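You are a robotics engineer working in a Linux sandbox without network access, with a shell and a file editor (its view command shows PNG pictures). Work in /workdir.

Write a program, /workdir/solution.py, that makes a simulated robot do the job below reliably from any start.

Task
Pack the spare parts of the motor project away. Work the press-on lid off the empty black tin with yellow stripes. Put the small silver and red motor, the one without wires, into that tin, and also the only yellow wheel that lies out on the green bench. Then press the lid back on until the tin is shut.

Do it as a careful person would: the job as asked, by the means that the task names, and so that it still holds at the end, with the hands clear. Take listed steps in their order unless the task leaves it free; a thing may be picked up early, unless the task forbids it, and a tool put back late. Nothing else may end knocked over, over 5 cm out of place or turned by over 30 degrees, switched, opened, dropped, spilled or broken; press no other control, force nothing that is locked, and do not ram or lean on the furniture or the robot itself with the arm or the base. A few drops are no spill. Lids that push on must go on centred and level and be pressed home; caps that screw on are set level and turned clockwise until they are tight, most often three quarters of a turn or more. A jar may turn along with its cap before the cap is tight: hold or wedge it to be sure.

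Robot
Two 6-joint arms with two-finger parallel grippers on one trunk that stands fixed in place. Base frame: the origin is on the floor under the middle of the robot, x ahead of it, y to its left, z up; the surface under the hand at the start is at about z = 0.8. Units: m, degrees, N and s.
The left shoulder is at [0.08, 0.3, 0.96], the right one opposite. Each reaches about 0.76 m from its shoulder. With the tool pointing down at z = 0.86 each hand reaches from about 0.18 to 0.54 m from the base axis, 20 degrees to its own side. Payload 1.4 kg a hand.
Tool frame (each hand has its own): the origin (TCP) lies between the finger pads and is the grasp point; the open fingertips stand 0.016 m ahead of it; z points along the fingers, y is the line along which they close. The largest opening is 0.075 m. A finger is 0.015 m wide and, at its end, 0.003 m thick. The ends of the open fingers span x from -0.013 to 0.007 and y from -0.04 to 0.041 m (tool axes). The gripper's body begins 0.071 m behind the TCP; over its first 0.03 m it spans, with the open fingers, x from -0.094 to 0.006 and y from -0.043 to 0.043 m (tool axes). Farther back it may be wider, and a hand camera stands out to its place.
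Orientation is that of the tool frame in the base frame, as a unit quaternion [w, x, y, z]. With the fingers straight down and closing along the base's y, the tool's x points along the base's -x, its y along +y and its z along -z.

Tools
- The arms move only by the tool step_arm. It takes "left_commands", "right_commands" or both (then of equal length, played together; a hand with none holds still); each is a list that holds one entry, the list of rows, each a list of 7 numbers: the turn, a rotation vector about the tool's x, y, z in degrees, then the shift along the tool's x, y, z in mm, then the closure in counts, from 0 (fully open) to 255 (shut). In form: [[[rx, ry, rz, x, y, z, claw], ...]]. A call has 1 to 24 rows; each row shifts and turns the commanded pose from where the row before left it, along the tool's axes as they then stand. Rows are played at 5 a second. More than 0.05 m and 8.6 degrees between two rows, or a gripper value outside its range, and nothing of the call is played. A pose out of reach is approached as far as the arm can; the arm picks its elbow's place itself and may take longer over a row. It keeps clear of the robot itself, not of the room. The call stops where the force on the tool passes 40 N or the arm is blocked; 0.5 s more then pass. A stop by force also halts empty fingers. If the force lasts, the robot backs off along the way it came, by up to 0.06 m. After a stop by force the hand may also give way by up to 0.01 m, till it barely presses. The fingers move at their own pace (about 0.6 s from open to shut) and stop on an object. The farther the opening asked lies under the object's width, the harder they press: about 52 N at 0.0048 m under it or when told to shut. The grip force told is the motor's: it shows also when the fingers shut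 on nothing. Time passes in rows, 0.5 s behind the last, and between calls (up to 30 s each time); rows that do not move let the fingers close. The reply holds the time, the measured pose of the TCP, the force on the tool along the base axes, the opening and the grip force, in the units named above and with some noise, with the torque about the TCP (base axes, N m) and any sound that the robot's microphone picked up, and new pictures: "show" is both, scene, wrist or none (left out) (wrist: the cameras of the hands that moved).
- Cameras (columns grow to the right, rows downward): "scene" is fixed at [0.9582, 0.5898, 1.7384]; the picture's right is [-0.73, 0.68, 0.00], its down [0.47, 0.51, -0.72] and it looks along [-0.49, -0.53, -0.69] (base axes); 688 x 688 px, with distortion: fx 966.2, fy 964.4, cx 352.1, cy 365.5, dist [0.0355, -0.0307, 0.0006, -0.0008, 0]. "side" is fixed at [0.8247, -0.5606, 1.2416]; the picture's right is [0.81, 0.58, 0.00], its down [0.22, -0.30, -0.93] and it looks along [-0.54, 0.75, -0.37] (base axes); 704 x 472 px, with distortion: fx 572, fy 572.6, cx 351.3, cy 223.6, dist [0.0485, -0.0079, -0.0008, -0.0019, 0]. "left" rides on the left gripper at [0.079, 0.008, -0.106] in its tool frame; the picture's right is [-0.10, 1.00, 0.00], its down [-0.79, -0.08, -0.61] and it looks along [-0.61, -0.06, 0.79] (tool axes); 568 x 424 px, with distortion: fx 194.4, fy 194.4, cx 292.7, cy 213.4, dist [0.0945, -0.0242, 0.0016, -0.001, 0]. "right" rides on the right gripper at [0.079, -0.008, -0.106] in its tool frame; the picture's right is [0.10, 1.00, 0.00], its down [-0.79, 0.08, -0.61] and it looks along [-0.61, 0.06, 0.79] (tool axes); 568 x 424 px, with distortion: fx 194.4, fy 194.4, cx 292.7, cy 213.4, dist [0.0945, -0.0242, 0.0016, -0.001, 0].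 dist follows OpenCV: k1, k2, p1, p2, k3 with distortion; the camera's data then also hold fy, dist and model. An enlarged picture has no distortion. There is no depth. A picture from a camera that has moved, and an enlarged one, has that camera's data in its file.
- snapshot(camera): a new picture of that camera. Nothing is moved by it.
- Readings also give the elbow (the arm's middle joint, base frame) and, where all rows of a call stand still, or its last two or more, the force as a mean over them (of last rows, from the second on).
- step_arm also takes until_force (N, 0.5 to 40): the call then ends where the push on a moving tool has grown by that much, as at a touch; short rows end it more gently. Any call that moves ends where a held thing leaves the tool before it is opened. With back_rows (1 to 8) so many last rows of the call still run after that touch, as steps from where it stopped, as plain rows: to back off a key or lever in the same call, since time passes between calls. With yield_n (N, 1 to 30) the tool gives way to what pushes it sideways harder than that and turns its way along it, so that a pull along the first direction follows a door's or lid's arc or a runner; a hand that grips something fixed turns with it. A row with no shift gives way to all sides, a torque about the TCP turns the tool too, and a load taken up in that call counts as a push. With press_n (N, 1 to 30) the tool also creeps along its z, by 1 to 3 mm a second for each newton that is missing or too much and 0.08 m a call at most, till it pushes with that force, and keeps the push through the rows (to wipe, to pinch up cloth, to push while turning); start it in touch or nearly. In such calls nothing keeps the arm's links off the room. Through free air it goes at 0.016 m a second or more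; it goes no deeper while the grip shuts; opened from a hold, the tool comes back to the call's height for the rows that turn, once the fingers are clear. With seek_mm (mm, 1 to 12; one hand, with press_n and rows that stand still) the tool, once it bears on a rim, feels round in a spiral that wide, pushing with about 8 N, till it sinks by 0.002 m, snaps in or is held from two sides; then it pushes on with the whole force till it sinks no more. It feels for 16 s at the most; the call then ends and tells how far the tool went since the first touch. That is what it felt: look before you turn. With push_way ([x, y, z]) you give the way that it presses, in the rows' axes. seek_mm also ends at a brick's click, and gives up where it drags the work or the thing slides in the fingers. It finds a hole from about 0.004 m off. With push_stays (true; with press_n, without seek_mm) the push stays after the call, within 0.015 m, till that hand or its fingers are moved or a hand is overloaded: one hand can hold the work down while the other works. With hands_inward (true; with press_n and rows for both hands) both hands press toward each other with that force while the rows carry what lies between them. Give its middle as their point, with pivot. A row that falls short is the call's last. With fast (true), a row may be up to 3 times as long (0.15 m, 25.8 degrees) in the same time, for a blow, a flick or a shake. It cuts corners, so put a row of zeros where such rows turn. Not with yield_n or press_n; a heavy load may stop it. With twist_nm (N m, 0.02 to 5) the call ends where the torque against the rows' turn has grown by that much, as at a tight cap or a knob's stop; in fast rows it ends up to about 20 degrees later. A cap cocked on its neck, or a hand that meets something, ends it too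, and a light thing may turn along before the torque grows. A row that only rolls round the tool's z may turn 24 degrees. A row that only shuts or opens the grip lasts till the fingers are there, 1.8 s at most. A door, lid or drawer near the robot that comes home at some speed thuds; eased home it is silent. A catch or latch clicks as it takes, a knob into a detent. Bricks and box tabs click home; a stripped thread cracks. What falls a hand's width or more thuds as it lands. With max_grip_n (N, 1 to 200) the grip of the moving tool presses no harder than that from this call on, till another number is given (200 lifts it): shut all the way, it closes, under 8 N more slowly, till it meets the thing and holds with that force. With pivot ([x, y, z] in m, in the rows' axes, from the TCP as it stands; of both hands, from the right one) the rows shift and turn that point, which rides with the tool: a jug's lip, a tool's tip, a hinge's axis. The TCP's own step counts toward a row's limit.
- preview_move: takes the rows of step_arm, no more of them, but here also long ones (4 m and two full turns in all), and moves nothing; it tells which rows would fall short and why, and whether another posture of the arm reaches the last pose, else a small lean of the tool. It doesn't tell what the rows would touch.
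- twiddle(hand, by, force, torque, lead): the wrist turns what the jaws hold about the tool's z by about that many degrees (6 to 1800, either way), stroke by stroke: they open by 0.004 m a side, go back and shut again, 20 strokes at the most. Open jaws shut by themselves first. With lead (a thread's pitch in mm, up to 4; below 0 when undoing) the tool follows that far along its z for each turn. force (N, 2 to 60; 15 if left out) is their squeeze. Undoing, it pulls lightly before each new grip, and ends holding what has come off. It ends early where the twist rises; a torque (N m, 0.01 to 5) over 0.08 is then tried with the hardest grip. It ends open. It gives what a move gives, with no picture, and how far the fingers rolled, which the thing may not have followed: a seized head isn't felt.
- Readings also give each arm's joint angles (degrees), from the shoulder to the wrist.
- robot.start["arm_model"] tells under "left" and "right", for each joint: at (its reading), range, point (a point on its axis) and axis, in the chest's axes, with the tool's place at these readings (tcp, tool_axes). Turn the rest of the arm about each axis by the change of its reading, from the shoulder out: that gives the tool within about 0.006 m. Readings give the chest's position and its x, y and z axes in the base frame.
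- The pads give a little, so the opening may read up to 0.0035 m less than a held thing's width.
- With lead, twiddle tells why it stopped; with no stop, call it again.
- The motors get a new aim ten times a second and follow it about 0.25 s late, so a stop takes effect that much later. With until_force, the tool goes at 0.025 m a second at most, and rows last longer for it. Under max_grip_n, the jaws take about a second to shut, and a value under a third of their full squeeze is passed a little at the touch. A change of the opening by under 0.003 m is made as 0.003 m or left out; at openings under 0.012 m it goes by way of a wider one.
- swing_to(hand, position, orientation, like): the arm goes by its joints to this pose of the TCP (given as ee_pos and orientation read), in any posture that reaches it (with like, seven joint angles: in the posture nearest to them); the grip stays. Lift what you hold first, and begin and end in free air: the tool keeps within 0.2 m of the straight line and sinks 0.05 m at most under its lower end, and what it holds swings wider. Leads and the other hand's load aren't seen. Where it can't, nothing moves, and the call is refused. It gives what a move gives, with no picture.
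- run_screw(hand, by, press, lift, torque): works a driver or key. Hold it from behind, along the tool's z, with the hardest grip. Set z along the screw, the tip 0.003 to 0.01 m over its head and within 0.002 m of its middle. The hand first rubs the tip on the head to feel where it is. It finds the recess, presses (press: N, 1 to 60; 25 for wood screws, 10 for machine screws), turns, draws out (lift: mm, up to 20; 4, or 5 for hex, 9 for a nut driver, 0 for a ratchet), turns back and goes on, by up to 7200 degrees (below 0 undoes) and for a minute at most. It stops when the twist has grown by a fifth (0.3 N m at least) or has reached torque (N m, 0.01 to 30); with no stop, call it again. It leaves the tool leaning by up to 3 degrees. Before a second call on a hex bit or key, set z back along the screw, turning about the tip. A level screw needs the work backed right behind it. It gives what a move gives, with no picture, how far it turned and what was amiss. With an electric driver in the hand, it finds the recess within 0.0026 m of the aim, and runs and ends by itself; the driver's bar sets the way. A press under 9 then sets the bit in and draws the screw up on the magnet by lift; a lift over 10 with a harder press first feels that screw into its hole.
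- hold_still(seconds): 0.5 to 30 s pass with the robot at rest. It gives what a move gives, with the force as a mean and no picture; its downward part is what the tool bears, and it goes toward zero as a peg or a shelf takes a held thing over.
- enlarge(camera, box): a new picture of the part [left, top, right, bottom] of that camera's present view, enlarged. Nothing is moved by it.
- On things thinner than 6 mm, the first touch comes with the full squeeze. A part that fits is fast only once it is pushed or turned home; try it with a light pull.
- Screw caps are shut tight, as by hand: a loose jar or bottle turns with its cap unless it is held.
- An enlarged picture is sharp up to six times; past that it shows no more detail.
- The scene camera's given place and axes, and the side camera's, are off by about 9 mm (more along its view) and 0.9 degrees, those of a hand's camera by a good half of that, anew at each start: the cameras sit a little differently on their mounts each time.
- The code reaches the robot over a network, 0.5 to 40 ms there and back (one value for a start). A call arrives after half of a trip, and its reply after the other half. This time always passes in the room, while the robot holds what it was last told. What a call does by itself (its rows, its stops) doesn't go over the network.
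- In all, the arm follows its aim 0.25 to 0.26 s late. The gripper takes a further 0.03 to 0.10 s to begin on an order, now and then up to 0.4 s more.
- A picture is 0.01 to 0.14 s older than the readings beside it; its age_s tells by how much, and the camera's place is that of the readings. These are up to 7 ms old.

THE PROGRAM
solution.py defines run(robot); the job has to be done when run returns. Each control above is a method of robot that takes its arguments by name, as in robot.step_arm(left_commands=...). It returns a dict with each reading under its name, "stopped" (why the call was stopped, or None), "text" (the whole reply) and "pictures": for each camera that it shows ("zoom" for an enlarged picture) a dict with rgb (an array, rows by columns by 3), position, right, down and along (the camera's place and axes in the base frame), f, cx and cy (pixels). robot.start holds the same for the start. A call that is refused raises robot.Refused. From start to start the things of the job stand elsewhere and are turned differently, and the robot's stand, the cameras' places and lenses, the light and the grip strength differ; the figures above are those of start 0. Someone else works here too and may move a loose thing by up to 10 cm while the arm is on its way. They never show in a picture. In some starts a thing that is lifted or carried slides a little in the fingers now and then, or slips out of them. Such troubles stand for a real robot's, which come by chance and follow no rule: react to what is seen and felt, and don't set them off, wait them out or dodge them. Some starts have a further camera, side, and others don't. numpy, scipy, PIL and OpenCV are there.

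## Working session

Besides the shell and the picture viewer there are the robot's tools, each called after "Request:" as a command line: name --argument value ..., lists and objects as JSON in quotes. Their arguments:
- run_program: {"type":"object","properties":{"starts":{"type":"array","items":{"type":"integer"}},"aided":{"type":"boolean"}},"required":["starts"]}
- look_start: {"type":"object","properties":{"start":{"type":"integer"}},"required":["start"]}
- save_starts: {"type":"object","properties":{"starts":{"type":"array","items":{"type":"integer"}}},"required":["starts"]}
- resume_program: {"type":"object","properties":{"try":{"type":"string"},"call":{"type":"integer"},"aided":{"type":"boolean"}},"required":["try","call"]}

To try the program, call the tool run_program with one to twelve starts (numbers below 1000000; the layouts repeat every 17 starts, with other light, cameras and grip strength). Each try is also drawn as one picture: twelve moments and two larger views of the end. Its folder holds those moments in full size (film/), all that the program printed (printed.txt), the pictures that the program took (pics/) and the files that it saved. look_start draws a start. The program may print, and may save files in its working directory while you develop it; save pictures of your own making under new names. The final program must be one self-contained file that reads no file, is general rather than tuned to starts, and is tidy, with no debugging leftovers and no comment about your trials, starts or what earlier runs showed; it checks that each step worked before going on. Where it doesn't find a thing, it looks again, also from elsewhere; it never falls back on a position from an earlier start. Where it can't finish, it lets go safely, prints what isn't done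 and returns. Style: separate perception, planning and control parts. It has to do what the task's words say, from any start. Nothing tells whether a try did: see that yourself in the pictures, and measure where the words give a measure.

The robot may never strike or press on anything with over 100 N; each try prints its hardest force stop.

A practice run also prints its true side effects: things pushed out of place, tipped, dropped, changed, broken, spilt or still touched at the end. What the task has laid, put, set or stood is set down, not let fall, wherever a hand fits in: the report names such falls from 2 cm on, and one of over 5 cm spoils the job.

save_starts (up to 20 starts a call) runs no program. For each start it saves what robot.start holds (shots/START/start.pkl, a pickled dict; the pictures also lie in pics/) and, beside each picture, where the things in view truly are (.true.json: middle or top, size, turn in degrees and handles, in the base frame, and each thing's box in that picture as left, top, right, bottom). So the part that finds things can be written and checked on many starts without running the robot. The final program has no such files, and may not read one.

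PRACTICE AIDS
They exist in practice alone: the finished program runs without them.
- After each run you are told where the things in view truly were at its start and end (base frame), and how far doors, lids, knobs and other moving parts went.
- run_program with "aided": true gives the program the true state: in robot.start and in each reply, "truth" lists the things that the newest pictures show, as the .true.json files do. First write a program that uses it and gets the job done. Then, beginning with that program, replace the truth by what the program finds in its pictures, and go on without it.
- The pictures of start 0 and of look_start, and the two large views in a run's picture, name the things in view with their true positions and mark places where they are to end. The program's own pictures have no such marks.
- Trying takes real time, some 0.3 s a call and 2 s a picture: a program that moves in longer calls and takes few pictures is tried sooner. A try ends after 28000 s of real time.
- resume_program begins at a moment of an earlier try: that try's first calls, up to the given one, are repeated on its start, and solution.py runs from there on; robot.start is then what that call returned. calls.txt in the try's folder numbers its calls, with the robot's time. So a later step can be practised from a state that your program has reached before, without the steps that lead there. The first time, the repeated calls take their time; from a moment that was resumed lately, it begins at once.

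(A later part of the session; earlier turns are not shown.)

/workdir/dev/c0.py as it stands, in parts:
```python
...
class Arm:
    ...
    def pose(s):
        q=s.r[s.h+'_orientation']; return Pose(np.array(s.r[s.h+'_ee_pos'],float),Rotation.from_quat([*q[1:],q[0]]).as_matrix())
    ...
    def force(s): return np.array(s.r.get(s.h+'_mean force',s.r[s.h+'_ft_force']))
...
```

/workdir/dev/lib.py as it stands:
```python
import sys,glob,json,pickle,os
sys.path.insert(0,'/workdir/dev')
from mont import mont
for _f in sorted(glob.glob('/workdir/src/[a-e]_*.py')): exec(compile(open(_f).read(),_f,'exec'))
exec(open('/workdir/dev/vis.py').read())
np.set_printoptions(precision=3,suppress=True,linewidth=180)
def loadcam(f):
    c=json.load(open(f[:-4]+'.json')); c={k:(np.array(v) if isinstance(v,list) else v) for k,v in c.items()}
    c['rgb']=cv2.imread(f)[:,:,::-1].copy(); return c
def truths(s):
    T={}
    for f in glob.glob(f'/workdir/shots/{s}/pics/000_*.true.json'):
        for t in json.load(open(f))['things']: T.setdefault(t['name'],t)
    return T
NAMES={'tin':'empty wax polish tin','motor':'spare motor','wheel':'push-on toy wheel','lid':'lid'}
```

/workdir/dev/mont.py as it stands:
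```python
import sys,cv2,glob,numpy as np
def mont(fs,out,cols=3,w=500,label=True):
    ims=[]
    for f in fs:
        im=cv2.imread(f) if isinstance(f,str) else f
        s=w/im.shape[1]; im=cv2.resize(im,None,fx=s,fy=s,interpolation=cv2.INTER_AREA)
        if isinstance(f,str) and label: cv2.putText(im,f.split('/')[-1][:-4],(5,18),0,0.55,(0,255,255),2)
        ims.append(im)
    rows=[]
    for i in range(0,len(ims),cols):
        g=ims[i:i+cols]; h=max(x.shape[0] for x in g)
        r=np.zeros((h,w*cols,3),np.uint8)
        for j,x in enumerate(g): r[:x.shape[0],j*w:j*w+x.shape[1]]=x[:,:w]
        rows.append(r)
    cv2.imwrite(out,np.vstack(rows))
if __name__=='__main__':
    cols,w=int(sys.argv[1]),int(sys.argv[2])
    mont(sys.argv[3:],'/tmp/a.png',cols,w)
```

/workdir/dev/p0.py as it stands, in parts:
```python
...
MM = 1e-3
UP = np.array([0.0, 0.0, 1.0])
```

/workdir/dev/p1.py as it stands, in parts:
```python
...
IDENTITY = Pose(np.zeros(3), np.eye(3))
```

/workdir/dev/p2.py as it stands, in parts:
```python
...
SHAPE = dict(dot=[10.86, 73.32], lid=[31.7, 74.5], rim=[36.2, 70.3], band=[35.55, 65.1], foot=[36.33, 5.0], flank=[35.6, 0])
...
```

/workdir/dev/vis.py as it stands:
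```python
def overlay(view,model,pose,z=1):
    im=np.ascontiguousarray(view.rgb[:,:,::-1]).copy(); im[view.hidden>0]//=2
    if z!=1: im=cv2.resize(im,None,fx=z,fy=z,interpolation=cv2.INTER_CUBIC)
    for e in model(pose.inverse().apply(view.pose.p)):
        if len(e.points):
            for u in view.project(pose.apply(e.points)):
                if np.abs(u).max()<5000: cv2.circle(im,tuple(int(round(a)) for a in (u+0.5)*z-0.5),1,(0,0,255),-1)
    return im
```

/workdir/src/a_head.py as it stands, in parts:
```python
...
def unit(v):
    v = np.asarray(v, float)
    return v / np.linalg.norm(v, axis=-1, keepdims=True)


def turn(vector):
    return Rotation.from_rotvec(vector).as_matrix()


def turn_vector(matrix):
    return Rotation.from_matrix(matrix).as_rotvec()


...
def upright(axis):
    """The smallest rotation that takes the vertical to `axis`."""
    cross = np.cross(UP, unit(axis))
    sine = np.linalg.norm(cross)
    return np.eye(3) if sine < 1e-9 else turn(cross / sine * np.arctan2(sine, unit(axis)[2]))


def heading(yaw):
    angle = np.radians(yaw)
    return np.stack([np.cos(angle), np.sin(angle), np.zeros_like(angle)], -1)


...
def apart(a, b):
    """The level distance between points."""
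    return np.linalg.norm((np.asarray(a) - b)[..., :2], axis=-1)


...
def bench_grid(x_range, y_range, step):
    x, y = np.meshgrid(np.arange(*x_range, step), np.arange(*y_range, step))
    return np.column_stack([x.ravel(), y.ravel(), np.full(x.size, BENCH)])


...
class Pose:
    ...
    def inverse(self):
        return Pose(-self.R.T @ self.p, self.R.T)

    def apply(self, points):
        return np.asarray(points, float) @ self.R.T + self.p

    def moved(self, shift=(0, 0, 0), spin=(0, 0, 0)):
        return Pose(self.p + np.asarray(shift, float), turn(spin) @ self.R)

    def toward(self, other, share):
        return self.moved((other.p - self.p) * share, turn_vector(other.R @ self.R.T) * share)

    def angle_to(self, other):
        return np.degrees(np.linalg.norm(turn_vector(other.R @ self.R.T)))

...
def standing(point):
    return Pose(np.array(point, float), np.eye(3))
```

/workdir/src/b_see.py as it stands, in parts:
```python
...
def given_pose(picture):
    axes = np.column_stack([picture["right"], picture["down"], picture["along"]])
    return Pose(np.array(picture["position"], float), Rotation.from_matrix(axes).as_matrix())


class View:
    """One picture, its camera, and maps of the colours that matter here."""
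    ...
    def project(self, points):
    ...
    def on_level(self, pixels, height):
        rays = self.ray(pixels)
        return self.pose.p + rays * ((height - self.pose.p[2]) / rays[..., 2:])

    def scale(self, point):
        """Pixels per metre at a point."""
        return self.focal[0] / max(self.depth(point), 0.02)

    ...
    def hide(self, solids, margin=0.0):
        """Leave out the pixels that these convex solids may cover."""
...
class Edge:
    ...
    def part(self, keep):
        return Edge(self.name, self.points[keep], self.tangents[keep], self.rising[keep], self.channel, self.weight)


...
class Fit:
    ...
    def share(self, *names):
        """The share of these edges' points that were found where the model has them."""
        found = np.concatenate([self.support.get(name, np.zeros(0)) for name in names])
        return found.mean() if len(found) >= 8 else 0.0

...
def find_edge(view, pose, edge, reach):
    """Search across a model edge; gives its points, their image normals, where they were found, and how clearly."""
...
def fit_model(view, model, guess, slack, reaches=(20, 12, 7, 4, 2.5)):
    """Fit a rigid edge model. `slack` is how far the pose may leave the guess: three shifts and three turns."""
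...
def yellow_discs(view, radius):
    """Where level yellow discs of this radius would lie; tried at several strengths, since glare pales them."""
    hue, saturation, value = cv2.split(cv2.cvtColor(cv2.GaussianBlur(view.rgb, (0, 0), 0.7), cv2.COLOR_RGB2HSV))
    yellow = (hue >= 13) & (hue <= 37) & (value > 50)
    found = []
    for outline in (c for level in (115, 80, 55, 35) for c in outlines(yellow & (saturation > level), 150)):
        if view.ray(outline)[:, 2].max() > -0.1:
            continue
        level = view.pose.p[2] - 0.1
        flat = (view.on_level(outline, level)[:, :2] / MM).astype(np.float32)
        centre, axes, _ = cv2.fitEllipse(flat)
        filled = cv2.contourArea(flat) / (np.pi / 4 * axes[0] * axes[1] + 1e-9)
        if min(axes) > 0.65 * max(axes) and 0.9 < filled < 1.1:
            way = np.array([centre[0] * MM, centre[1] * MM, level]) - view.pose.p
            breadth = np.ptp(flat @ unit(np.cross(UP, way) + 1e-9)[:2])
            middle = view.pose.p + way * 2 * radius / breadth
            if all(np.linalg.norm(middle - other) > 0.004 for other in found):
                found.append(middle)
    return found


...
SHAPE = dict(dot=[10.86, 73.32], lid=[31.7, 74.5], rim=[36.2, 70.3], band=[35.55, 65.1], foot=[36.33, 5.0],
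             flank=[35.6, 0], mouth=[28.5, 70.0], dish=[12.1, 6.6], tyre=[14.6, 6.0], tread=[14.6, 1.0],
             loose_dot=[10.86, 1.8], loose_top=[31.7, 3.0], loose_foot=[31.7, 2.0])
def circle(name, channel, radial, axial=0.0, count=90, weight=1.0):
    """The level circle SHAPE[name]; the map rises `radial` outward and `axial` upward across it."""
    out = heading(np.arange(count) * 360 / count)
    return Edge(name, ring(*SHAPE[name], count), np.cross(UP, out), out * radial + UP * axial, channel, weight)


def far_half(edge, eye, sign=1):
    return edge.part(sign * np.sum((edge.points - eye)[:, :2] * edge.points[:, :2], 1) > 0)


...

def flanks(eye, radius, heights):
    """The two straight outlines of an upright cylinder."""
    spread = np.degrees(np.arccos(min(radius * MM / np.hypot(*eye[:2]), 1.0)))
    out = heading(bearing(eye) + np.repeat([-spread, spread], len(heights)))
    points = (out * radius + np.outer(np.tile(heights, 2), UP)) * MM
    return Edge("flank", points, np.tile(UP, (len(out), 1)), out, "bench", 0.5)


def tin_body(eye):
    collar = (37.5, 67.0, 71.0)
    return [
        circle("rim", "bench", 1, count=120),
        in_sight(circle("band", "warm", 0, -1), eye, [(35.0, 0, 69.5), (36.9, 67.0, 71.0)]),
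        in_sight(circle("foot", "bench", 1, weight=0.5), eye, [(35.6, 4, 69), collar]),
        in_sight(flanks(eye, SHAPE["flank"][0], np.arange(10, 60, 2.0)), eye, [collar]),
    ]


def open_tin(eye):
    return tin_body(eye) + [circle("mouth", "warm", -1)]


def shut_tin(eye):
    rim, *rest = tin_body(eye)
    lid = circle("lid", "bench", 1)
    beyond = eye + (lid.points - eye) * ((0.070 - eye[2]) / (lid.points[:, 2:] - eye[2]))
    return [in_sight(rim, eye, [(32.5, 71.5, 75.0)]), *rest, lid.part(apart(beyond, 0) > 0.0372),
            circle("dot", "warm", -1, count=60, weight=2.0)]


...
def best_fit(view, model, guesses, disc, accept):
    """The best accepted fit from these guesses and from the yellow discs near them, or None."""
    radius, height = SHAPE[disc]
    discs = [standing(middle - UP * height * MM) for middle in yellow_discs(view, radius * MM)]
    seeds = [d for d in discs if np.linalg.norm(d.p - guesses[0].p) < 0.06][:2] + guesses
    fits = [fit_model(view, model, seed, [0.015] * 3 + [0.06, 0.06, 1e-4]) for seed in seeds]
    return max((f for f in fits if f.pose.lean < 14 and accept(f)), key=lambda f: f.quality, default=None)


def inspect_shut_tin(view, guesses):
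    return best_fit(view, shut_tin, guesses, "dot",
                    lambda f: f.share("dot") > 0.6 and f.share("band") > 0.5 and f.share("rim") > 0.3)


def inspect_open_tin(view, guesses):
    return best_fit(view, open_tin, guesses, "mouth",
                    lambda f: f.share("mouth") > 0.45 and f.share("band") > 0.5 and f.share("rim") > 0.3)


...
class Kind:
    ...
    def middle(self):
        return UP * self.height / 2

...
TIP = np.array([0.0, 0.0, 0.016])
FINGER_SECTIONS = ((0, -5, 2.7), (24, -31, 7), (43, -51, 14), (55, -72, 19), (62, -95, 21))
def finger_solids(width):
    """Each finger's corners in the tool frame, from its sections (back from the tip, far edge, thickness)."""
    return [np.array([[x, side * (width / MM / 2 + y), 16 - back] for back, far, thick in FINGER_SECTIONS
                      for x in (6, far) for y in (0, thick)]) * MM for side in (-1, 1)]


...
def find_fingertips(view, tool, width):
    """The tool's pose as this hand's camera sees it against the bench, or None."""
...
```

View /tmp/a.png

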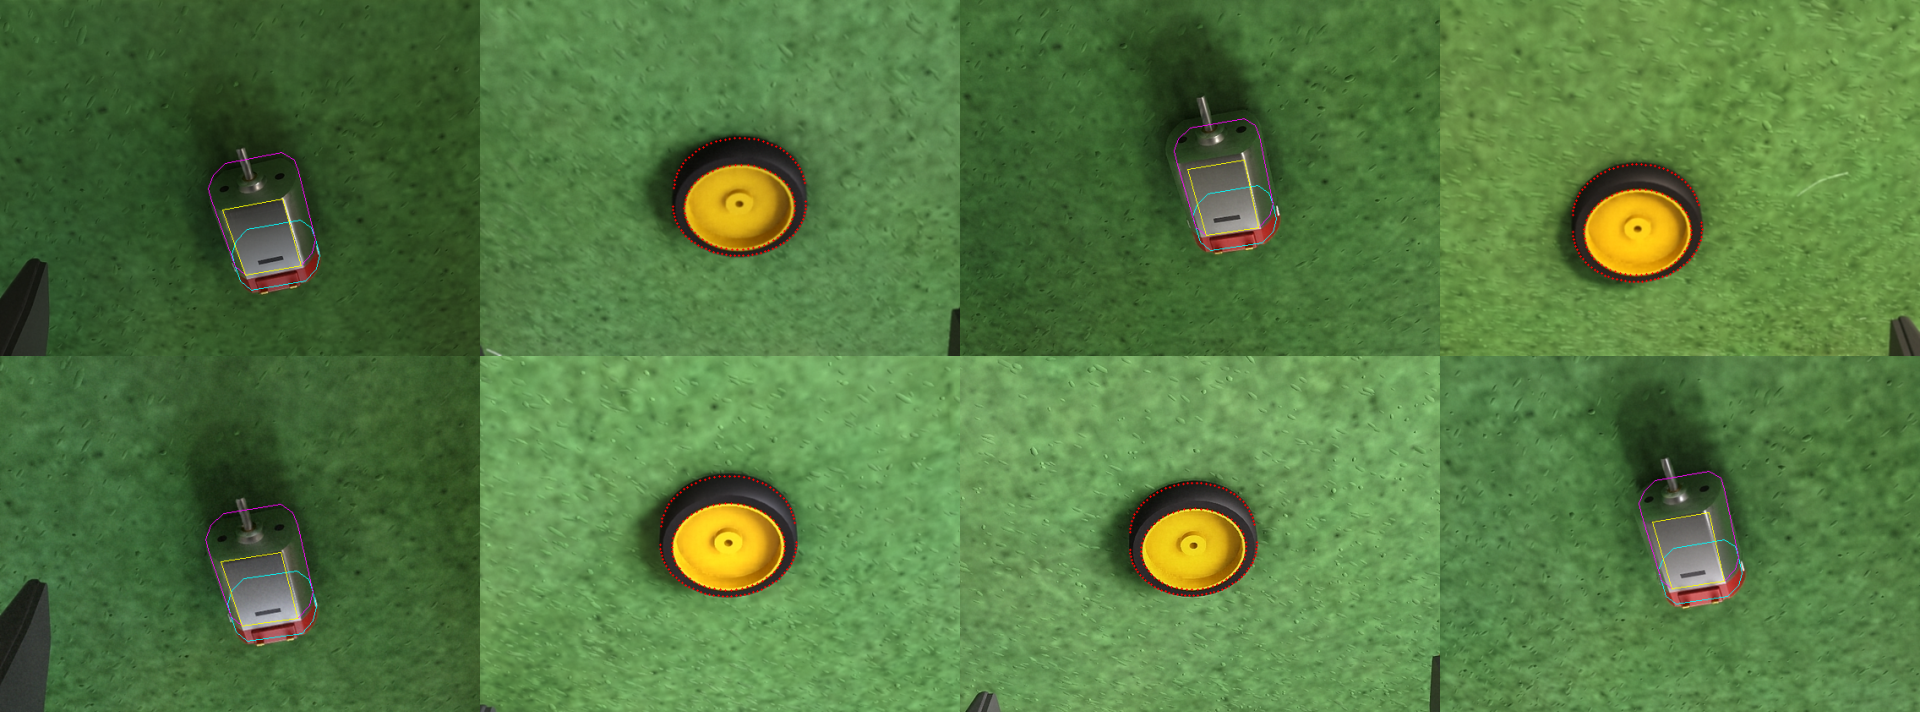

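```bash
cd /workdir/dev; cat > t_open.py <<'E'
from lib import *
ims=[]
for n in (210,228,243,263):
    v=View(loadcam(f'../runs/023_start4/pics/{n}_zoom.png')); g=standing(v.on_level(v.size/2,0.865)-UP*0.065)
    D=yellow_discs(v,0.0285); print(g.p,D)
    s=standing(D[0]-UP*0.07) if D else g
    f=fit_model(v,open_tin,s,[0.015]*3+[0.06,0.06,1e-4])
    print(n,(f.pose.p,round(f.pose.lean,1),{n:round(float(f.share(n)),2) for n in f.support}))
    ims.append(overlay(v,open_tin,f.pose))
mont(ims,'/tmp/a.png',4,480)
E
python3 t_open.py
```

```text
[0.409 0.092 0.8  ] [array([0.344, 0.156, 0.969])]
210 (array([0.344, 0.156, 0.899]), np.float64(0.0), {})
[0.404 0.094 0.8  ] [array([0.353, 0.148, 0.933])]
228 (array([0.353, 0.148, 0.863]), np.float64(0.0), {})
[0.391 0.099 0.8  ] [array([0.343, 0.161, 0.949])]
243 (array([0.343, 0.161, 0.879]), np.float64(0.0), {})
[0.393 0.104 0.8  ] [array([0.35 , 0.164, 0.973])]
263 (array([0.35 , 0.164, 0.903]), np.float64(0.0), {})
```

View /tmp/a.png

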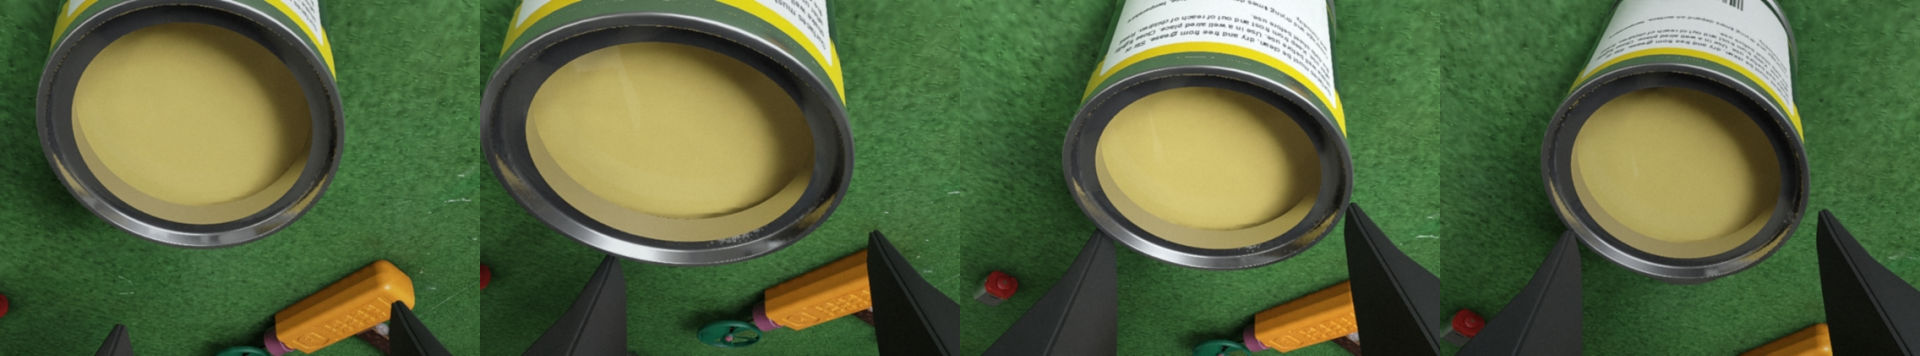

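```bash
cd /workdir; sed -i 's/yellow_discs(view, radius \* MM)/yellow_discs(view, radius)/; s/level yellow discs of this radius would lie/level yellow discs of this radius (mm) would lie/' src/b_see.py; cd dev; sed -i 's/0.0285/28.5/' t_open.py; python3 t_open.py
```

```text
[0.409 0.092 0.8  ] [array([0.396, 0.091, 0.859]), array([0.395, 0.09 , 0.863])]
210 (array([0.394, 0.09 , 0.794]), np.float64(1.1), {'rim': 0.61, 'foot': 0.0, 'flank': 0.6, 'mouth': 0.46})
[0.404 0.094 0.8  ] [array([0.539, 0.027, 0.815]), array([0.399, 0.09 , 0.859]), array([0.396, 0.088, 0.863])]
228 (array([0.54 , 0.015, 0.742]), np.float64(6.8), {'rim': 0.23, 'band': 0.0, 'foot': 0.02, 'flank': 0.0, 'mouth': 0.42})
[0.391 0.099 0.8  ] [array([0.396, 0.099, 0.86 ]), array([0.394, 0.098, 0.864])]
243 (array([0.393, 0.097, 0.795]), np.float64(1.5), {'rim': 0.45, 'foot': 0.0, 'flank': 0.24, 'mouth': 0.46})
[0.393 0.104 0.8  ] [array([0.394, 0.103, 0.863]), array([0.393, 0.102, 0.867])]
263 (array([0.393, 0.1  , 0.797]), np.float64(0.8), {'rim': 0.47, 'foot': 0.5, 'flank': 0.26, 'mouth': 0.5})
```

View /tmp/a.png

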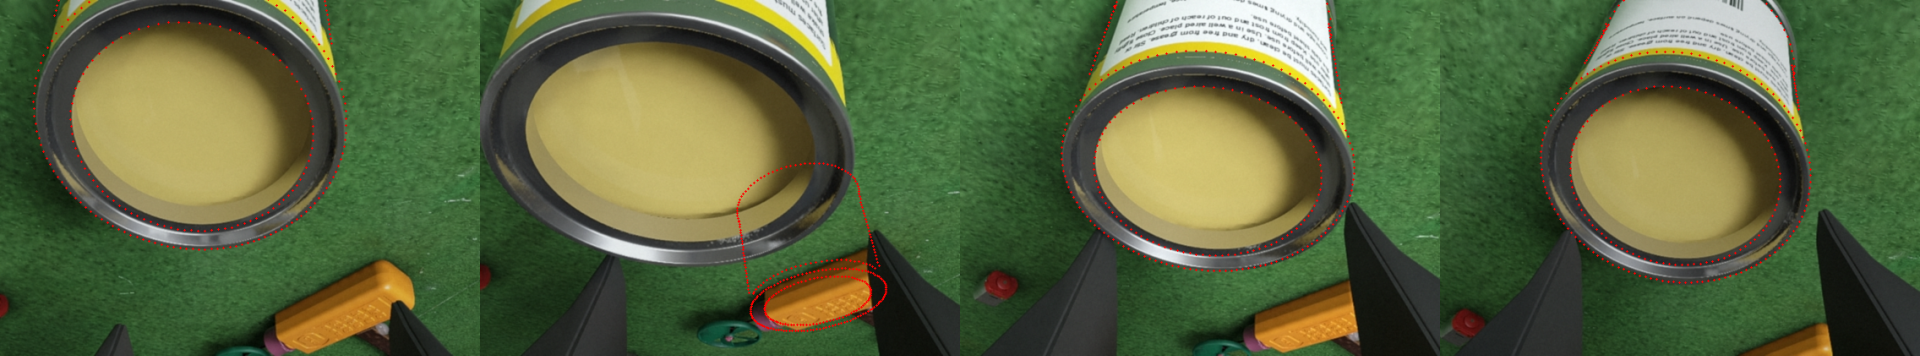

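```bash
cd /workdir/dev; cat > t_open.py <<'E'
from lib import *
from scipy.optimize import least_squares
ims=[]
for n in (210,220,239,243,249,252,263,266,277,280):
    v=View(loadcam(f'../runs/023_start4/pics/{n}_zoom.png')); g=standing(v.on_level(v.size/2,0.865)-UP*0.065)
    D=[d for d in yellow_discs(v,27.5) if np.linalg.norm(d-g.p-UP*0.07)<0.05]
    best=None
    for z in (0.066,0.068,0.07,0.072):
        f=fit_model(v,tin_body,standing(D[-1]-UP*z),[0.015]*3+[0.06,0.06,1e-4])
        if best is None or f.quality>best.quality: best=f
    f=best; eye=f.pose.inverse().apply(v.pose.p); out=[]
    for sg,z in ((1,67.5),(-1,69.5)):
        SHAPE['mouth']=[27.8,z]; e=far_half(circle('mouth','warm',-1),eye,sg); P,N,F,C=find_edge(v,f.pose,e,12)
        u=unit(P*[1,1,0])
        r=least_squares(lambda x:np.sum((v.project(f.pose.apply((u*x[0]+UP*x[1])*MM))-F)*N,1)*C,[28,z],loss='cauchy'); out.append((r.x.round(2),np.median(abs(r.fun)).round(2)))
    print(n,(f.pose.p,round(f.pose.lean,1),{n:round(float(f.share(n)),2) for n in f.support}),round(np.degrees(np.arctan2(np.hypot(*eye[:2]),eye[2]-.07))),out)
    ims.append(overlay(v,tin_body,f.pose))
mont(ims[:8],'/tmp/a.png',4,480)
E
python3 t_open.py
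```

```text
210 (array([0.393, 0.091, 0.794]), np.float64(3.4), {'rim': 0.99, 'foot': 0.0, 'flank': 0.53}) 43 [(array([28.89, 66.93]), np.float64(0.2)), (array([28.88, 67.21]), np.float64(0.37))]
220 (array([0.393, 0.089, 0.794]), np.float64(3.3), {'rim': 0.98, 'foot': 0.0, 'flank': 0.64}) 45 [(array([28.91, 66.87]), np.float64(0.07)), (array([28.86, 67.25]), np.float64(0.25))]
239 (array([0.393, 0.092, 0.795]), np.float64(3.4), {'rim': 0.95, 'foot': 0.0, 'flank': 0.38}) 50 [(array([28.94, 66.85]), np.float64(0.21)), (array([28.88, 67.16]), np.float64(0.42))]
243 (array([0.392, 0.099, 0.796]), np.float64(3.5), {'rim': 0.95, 'foot': 0.0, 'flank': 0.43}) 48 [(array([28.91, 66.89]), np.float64(0.22)), (array([28.92, 67.27]), np.float64(0.49))]
249 (array([0.391, 0.097, 0.797]), np.float64(3.4), {'rim': 0.94, 'foot': 0.0, 'flank': 0.4}) 45 [(array([28.92, 66.89]), np.float64(0.24)), (array([28.95, 67.3 ]), np.float64(0.41))]
252 (array([0.391, 0.102, 0.797]), np.float64(3.5), {'rim': 0.97, 'foot': 0.12, 'flank': 0.17}) 43 [(array([28.91, 66.91]), np.float64(0.19)), (array([28.96, 67.29]), np.float64(0.44))]
263 (array([0.393, 0.101, 0.797]), np.float64(1.7), {'rim': 0.56, 'foot': 0.39, 'flank': 0.53}) 38 [(array([29.43, 65.51]), np.float64(0.29)), (array([29.25, 67.49]), np.float64(0.16))]
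266 (array([0.389, 0.1  , 0.8  ]), np.float64(5.2), {'rim': 0.88, 'foot': 0.21, 'flank': 0.36}) 44 [(array([28.95, 66.85]), np.float64(0.13)), (array([28.88, 66.82]), np.float64(0.1))]
277 (array([0.389, 0.096, 0.799]), np.float64(3.4), {'rim': 0.92, 'foot': 0.18, 'flank': 0.28}) 41 [(array([28.97, 66.83]), np.float64(0.28)), (array([28.92, 66.94]), np.float64(0.11))]
280 (array([0.388, 0.094, 0.799]), np.float64(3.4), {'rim': 0.93, 'foot': 0.26, 'flank': 0.25}) 41 [(array([28.98, 66.83]), np.float64(0.23)), (array([28.93, 66.94]), np.float64(0.09))]
```

View /tmp/a.png

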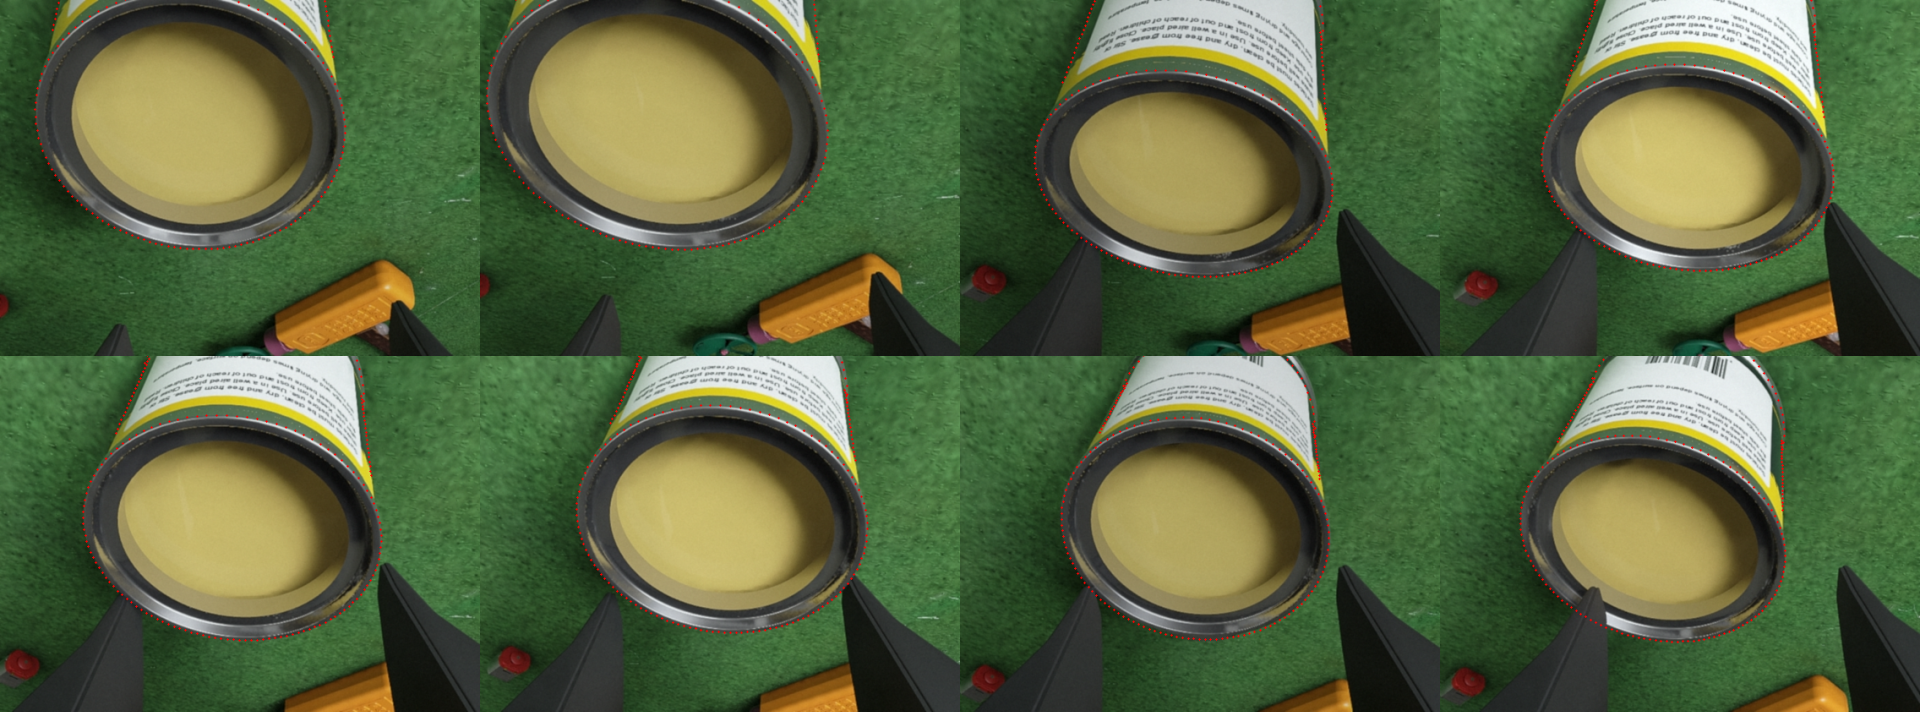

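```bash
cd /workdir/src; python3 - <<'E'
s=open('b_see.py').read()
s=s.replace('mouth=[28.5, 70.0]','mouth=[28.92, 66.9]')
s=s.replace('[(35.0, 0, 69.5), (36.9, 67.0, 71.0)]','[(35.0, 0, 69.5), (36.6, 68.0, 71.0)]')
s=s.replace('''def flanks(eye''','''def sight_radius(edge, eye, height):
    """How far from the axis (mm) the lines of sight to an edge pass this height (mm)."""
    return apart(eye + (edge.points - eye) * ((height * MM - eye[2]) / (edge.points[:, 2:] - eye[2])), 0) / MM


def flanks(eye''')
s=s.replace('''    return tin_body(eye) + [circle("mouth", "warm", -1)]''','''    mouth = circle("mouth", "warm", -1)
    return tin_body(eye) + [mouth.part(sight_radius(mouth, eye, 71) < 32)]''')
s=s.replace('''    beyond = eye + (lid.points - eye) * ((0.070 - eye[2]) / (lid.points[:, 2:] - eye[2]))
''','').replace("lid.part(apart(beyond, 0) > 0.0372)","lid.part(sight_radius(lid, eye, 70) > 37.2)")
s=s.replace('''lambda f: f.share("dot") > 0.6 and f.share("band") > 0.5 and f.share("rim") > 0.3)''','''lambda f: f.share("dot") > 0.6 and f.share("rim") > 0.35 and f.share("band", "flank") > 0.25)''')
s=s.replace('''    return best_fit(view, open_tin, guesses, "mouth",
                    lambda f: f.share("mouth") > 0.45 and f.share("band") > 0.5 and f.share("rim") > 0.3)''','''    return best_fit(view, open_tin, guesses, "mouth", lambda f: f.share("mouth") > 0.5 and f.share("rim") > 0.4)''')
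open('b_see.py','w').write(s)
E
cat > c_plan.py <<'E'
# ---------------------------------------------------------------- planning

HOVER = 0.115
TIN_TOP = 0.071


class Links:
    """One arm's kinematics. Joints, in radians: swivel, shoulder, elbow, wrist pitch, wrist yaw, roll."""
    REACH_OUT, UPPER, LOWER, WRIST, HAND, CRANK = 0.02, 0.264, 0.2522, 0.074, 0.1662, 0.044

    def __init__(self, base):
        self.base = np.array(base, float)

    def forward(self, joints):
        """The tool's pose, and its Jacobian (shift, turn)."""
        swivel, shoulder, elbow, pitch, yaw, roll = joints
        out = heading(np.degrees(swivel))
        across = np.cross(UP, out)
        upper, lower, wrist = (np.sin(a) * out + np.cos(a) * UP for a in np.cumsum([shoulder, elbow, pitch]))
        pivots = self.base + np.cumsum([0 * UP, self.REACH_OUT * out, self.UPPER * upper, self.LOWER * lower,
                                        self.WRIST * wrist, 0 * UP], 0)
        z = np.cos(yaw) * wrist + np.sin(yaw) * across
        yaw_axis = np.cross(wrist, across)
        x = -turn(-z * roll) @ yaw_axis
        tcp = pivots[-1] + self.HAND * z + self.CRANK * x
        axes = np.array([UP, across, across, across, yaw_axis, -z])
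        return Pose(tcp, np.column_stack([x, np.cross(z, x), z])), np.hstack([np.cross(axes, tcp - pivots), axes]).T

    def solve(self, pose):
        """The joints for a tool pose; beyond reach, those of the stretched arm."""
        x, _, z = pose.R.T
        wrist = pose.p - self.HAND * z - self.CRANK * x - self.base
        swivel = np.arctan2(wrist[1], wrist[0])
        out = np.array([np.cos(swivel), np.sin(swivel), 0])
        slope = np.arctan2(z @ out, z[2]) % (2 * np.pi)
        yaw_axis = np.sin(slope) * UP - np.cos(slope) * out
        radius = wrist @ out - self.REACH_OUT - self.WRIST * np.sin(slope)
        height = wrist[2] - self.WRIST * np.cos(slope)
        bend = (radius ** 2 + height ** 2 - self.UPPER ** 2 - self.LOWER ** 2) / (2 * self.UPPER * self.LOWER)
        elbow = np.arccos(np.clip(bend, -1, 1))
        shoulder = np.arctan2(radius, height) - np.arctan2(self.LOWER * np.sin(elbow), self.UPPER + self.LOWER * np.cos(elbow))
        yaw = np.arcsin(z[1] * out[0] - z[0] * out[1])
        roll = np.arctan2(np.cross(yaw_axis, x) @ z, -yaw_axis @ x)
        return np.array([swivel, shoulder, elbow, slope - shoulder - elbow, yaw, roll])

    def margin(self, pose):
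        """Degrees to spare before a joint's limit, or before the arm is too straight to be steered."""
        _, _, elbow, pitch, yaw, roll = np.degrees(self.solve(pose))
        return min(84 - abs(pitch), 78 - abs(yaw), 114 - abs(roll), 0.7 * (elbow - 25), 158 - elbow)


def tool_axes(yaw, tilt):
    """Fingers down, leaning by `tilt` toward the heading `yaw`; the hand's camera trails behind them."""
    return Rotation.from_euler("yz", [-tilt, yaw], degrees=True).as_matrix() @ np.diag([-1.0, 1, -1])


@dataclass
class Stance:
    """How a hand stands to a thing, in the thing's own frame."""
    yaw: float
    tilt: float
    merit: float = 0.0

    def over(self, thing, height, ahead=0.0):
        """The tool's pose with the fingertips this high over the thing's foot, and this far past its middle."""
        axes = tool_axes(self.yaw, self.tilt)
        return thing @ Pose(heading(self.yaw) * ahead + UP * height - axes @ TIP, axes)

    @property
    def heel(self):
        """How far the lowest corner of the fingertips lies under their middle."""
        return 0.006 * abs(np.sin(np.radians(self.tilt)))


CAMERA = np.array([0.079, 0.0, -0.106])


def finger_points(width):
    sections = np.array(FINGER_SECTIONS)
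    points = []
    for back in np.arange(0, 63, 2.0):
        far, thick = (np.interp(back, sections[:, 0], sections[:, k]) for k in (1, 2))
        points += [[x, side * (width / MM / 2 + y), 16 - back]
                   for x in np.linspace(far, 6, 5) for y in (0, thick) for side in (-1, 1)]
    return np.array(points) * MM


def hand_points(width):
    """Points on the fingers, the gripper's body, the camera and its line of sight, in the tool frame."""
    body = itertools.product(np.linspace(-0.095, 0.006, 5), np.linspace(-0.043, 0.043, 4), [-0.066])
    camera = CAMERA + np.array(list(itertools.product([-0.02, 0.02], repeat=3)))
    return np.vstack([finger_points(width), list(body), camera, np.linspace(TIP, CAMERA, 14)])


def clearance(points, obstacles):
    """The least distance from the points to upright things, given as (kind, pose)."""
    gaps = [np.maximum(apart(points, pose.p) - kind.radius, points[:, 2] - BENCH - kind.height).min()
            for kind, pose in obstacles]
    return min(gaps, default=1.0)


def choose_stance(links, thing, height, tilts, yaws=range(-180, 180, 10), width=0.075, obstacles=()):
    """The stance with most room for the joints and the hand, or None. The first tilt is the one preferred."""
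    thing = Pose(np.array([*thing.p[:2], BENCH]), thing.R)
    points, best = hand_points(width), None
    outward = unit((thing.p - links.base) * [1, 1, 0])
    for yaw, tilt in itertools.product(yaws, tilts):
        stance = Stance(yaw, tilt)
        low = stance.over(thing, height)
        margin = min(links.margin(low), links.margin(stance.over(thing, HOVER)))
        if margin < 0:
            continue
        room = clearance(low.apply(points), obstacles)
        stance.merit = (min(margin, 18) + min(room / MM, 25) - 0.6 * abs(tilt - tilts[0])
                        + 3 * outward @ thing.R @ heading(yaw))
        if room > 0.003 and (best is None or stance.merit > best.merit):
            best = stance
    return best


def deepest_entry(tilt, width, mouth=0.031):
    """How deep fingers this wide apart get into the tin, and how far past its middle their tips then are."""
    points = (finger_points(width) - TIP) @ tool_axes(0, tilt).T
    for depth in np.arange(0.060, 0.010, -0.001):
        inside = points[points[:, 2] < depth]
        ahead = min(np.arange(-0.008, 0.0081, 0.001), key=lambda x: apart(inside, [-x, 0, 0]).max())
        if apart(inside, [-ahead, 0, 0]).max() < mouth:
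            return depth, ahead
    return 0.010, 0.0


def rank_spots(near, obstacles, bases, room):
    """Places on the bench with this much room round them and in easy reach from these shoulders, nearest first."""
    spots = bench_grid((0.28, 0.56), (-0.42, 0.43), 0.02)
    for kind, pose in obstacles:
        spots = spots[apart(spots, pose.p) > kind.radius + room]
    for base in bases:
        spots = spots[(apart(spots, base) > 0.29) & (apart(spots, base) < 0.50)]
    return spots[np.argsort(apart(spots, near) + np.max([apart(spots, base) for base in bases], 0))]


E
cat > d_ctl.py <<'E'
# ---------------------------------------------------------------- control

class Setback(Exception):
    """Something did not go as planned; the step is to be taken up afresh."""


def close_up(robot, camera, view, point, half):
    """An enlarged picture of what lies within `half` of a point, or None if that is outside the view."""
    pixel = view.project(point)
    if view.depth(point) < 0.03 or np.any(pixel < 0) or np.any(pixel > view.size):
        return None
    span = np.minimum(half * view.scale(point) / view.size.min(), 0.5) * view.size
    corner = np.clip(pixel - span, 0, view.size - 2 * span)
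    return robot.enlarge(camera=camera, box=[int(v) for v in (*corner, *(corner + 2 * span))])["pictures"]["zoom"]


class Arm:
    """One arm with its gripper and camera.

    The joints are soft and stick, so each is aimed beyond its goal: by its `PLAY` in the way that it
    last went, by a learnt `trim` for its sag, and by what it takes to push with a wanted force.
    """
    PLAY = np.radians([0.22, 0.55, 0.25, 0.2, 0.15, 0.2])
    MOST_TRIM = np.radians([1.5, 2.0, 2.0, 3.0, 3.0, 3.0])
    STIFFNESS = np.array([80.0, 80.0, 80.0, 10.0, 10.0, 10.0])
    FULL_WIDTH = 0.075

    def __init__(self, robot, side):
        self.robot, self.side, self.reply = robot, side, robot.start
        self.outward = 1 if side == "left" else -1
        self.links = Links(np.array(robot.start["chest position"]) + [0.06, 0.3 * self.outward, 0])
        self.skew = IDENTITY
        self.mount = IDENTITY
        self.trim = np.zeros(6)
        self.claw = 0
        self.sounds = ""
        self._restart_from_reading()
        picture = robot.snapshot(camera=side)["pictures"][side]
        self.lens = View(picture)
        self.eye = self.reading.inverse() @ given_pose(picture)

    # -- readings

    @property
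    def reading(self):
        w, x, y, z = self.reply[self.side + "_orientation"]
        return Pose(np.array(self.reply[self.side + "_ee_pos"], float), Rotation.from_quat([x, y, z, w]).as_matrix())

    @property
    def pose(self):
        """The tool's pose, with the lean taken out that level things have shown its reading to have."""
        return self.reading @ self.skew

    @property
    def tip(self):
        return self.pose.apply(TIP)

    @property
    def width(self):
        return self.reply[self.side + "_width"]

    # -- motion

    def _restart_from_reading(self):
        self.aim = self.reading
        self.joints = self.links.solve(self.aim)
        self.wanted, self.sense = self.joints, np.zeros(6)

    def _solve(self, pose):
        return self.links.solve(pose @ self.skew.inverse())

    def _rows_to(self, target):
        count = int(max(np.linalg.norm(target.p - self.aim.p) / 0.045, self.aim.angle_to(target) / 8)) + 1
        poses = [self.aim.toward(target, k / count) for k in range(count + 1)]
        self.aim = target
        steps = [a.inverse() @ b for a, b in zip(poses, poses[1:])]
        return [[*np.degrees(turn_vector(s.R)).tolist(), *(s.p / MM).tolist(), self.claw] for s in steps]

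    def _send(self, rows, **options):
        for first in range(0, len(rows), 24):
            self.reply = self.robot.step_arm(**{self.side + "_commands": [rows[first:first + 24]]}, **options)
            self.sounds += str(self.reply.get("heard") or "")
            head = self.reply["text"].split("time_s")[0].strip()  #D
            if head: dbg("TEXT", head[:300])  #D
            if self.reply["stopped"]:
                self._restart_from_reading()
                raise Setback(f"the {self.side} arm was stopped: {self.reply['stopped']}")

    def _follow(self, path, pushes=None):
        rows = []
        for joints, push in zip(path, pushes if pushes is not None else np.zeros(len(path))):
            wanted = joints + self.trim - self.links.forward(joints)[1][2] * push / self.STIFFNESS
            self.sense = np.where(np.abs(wanted - self.wanted) > 2e-4, np.sign(wanted - self.wanted), self.sense)
            self.joints, self.wanted = joints, wanted
            rows += self._rows_to(self.links.forward(wanted + self.PLAY * self.sense)[0])
        self._send(rows)

    def travel(self, target):
        """Go by the joints, easing in and out, through free air."""
        start, end = self.joints, self._solve(target)
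        count = int(max(np.linalg.norm(target.p - self.pose.p) / 0.022, np.degrees(np.abs(end - start)).max() / 4)) + 2
        self._follow([start + (end - start) * (1 - np.cos(np.pi * k / count)) / 2 for k in range(1, count + 1)])

    def slide(self, target, step=0.010):
        """Go in a straight line."""
        start = self.links.forward(self.joints)[0] @ self.skew
        count = int(max(np.linalg.norm(target.p - start.p) / step, start.angle_to(target) / 4)) + 1
        self._follow([self._solve(start.toward(target, k / count)) for k in range(1, count + 1)])

    def place(self, target, tolerance=0.0015):
        """Go in a straight line through free air, and correct until the reading agrees."""
        self.slide(target)
        for k in range(8):
            error = target.apply(TIP) - self.tip
            jacobian = self.links.forward(self.joints)[1]
            if self.pose.angle_to(target) > 0.7:
                change = np.linalg.solve(jacobian, [*(target.p - self.pose.p), *turn_vector(target.R @ self.pose.R.T)])
            elif np.abs(error).max() > tolerance:
                change = np.append(np.linalg.solve(jacobian[:3, :3], error), np.zeros(3))
            else:
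                break
            self.trim = np.clip(self.trim + 0.8 * change, -self.MOST_TRIM, self.MOST_TRIM)
            self._follow([self.joints])
        STATS.append((k, np.abs(error).max() / MM, tolerance / MM))  #D

    def rise(self, height=HOVER, step=0.012):
        """Lift the fingertips straight up to this height over the bench, or as near to it as is within reach."""
        for lift in np.arange(BENCH + height - self.tip[2], 0.003, -0.005):
            target = self.pose.moved(UP * lift)
            if self.links.margin(target) > -10:
                return self.slide(target, step)

    def touch_down(self, target, overshoot=0.016):
        """Sink toward the target until something bears the hand; gives the fingertips' height there."""
        for depth in np.arange(0.004, overshoot + 0.001, 0.003):
            goal = target.moved(-UP * depth)
            self.slide(goal, 0.004)
            if self.pose.p[2] - goal.p[2] > 0.0028:
                self.slide(target.moved(UP * (self.pose.p[2] - target.p[2] - 0.0015)))
                return self.tip[2]
        raise Setback("the hand met nothing where it should have")

    def push_down(self, force):
        """Bear straight down on what the fingertips stand on."""
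        self._follow([self.joints] * 5, [force * 0.6, force * 0.8, force, force, force])

    def grip(self, width, force=200):
        self.claw = int(np.clip(round(255 * (1 - width / self.FULL_WIDTH)), 0, 255))
        self._send([[0, 0, 0, 0, 0, 0, self.claw]] * 3, max_grip_n=force)

    # -- the camera

    def _view(self, picture):
        view = View(picture, self.pose @ self.reading.inverse() @ given_pose(picture) @ self.mount)
        view.hide([self.pose.apply(solid) for solid in finger_solids(self.width)], 0.001)
        return view

    def _enlarge(self, point, half):
        self.lens.pose = self.pose @ self.eye @ self.mount
        return close_up(self.robot, self.side, self.lens, point, half)

    def wide_view(self):
        return self._view(self.robot.snapshot(camera=self.side)["pictures"][self.side])

    def close_view(self, point, half):
        picture = self._enlarge(point, half)
        return picture and self._view(picture)

    def calibrate(self):
        """Tie the camera to the fingertips; they have to be open, with bare bench behind them."""
        self.mount = IDENTITY
        view = View(self._enlarge(self.pose.apply([0.006, 0, 0.005]), 0.04))
        seen = find_fingertips(view, self.reading, self.width)
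        if seen is not None:
            self.mount = view.pose.inverse() @ self.reading @ seen.inverse() @ view.pose
        return seen is not None

    def level_by(self, thing):
        """Correct the tool's lean by a thing that is known to stand level; gives that thing's corrected pose."""
        before = self.pose
        self.skew = Pose(np.zeros(3), self.reading.R.T @ upright(thing.axis).T @ before.R)
        return self.pose @ before.inverse() @ thing


E
```

```text
(no output)
```

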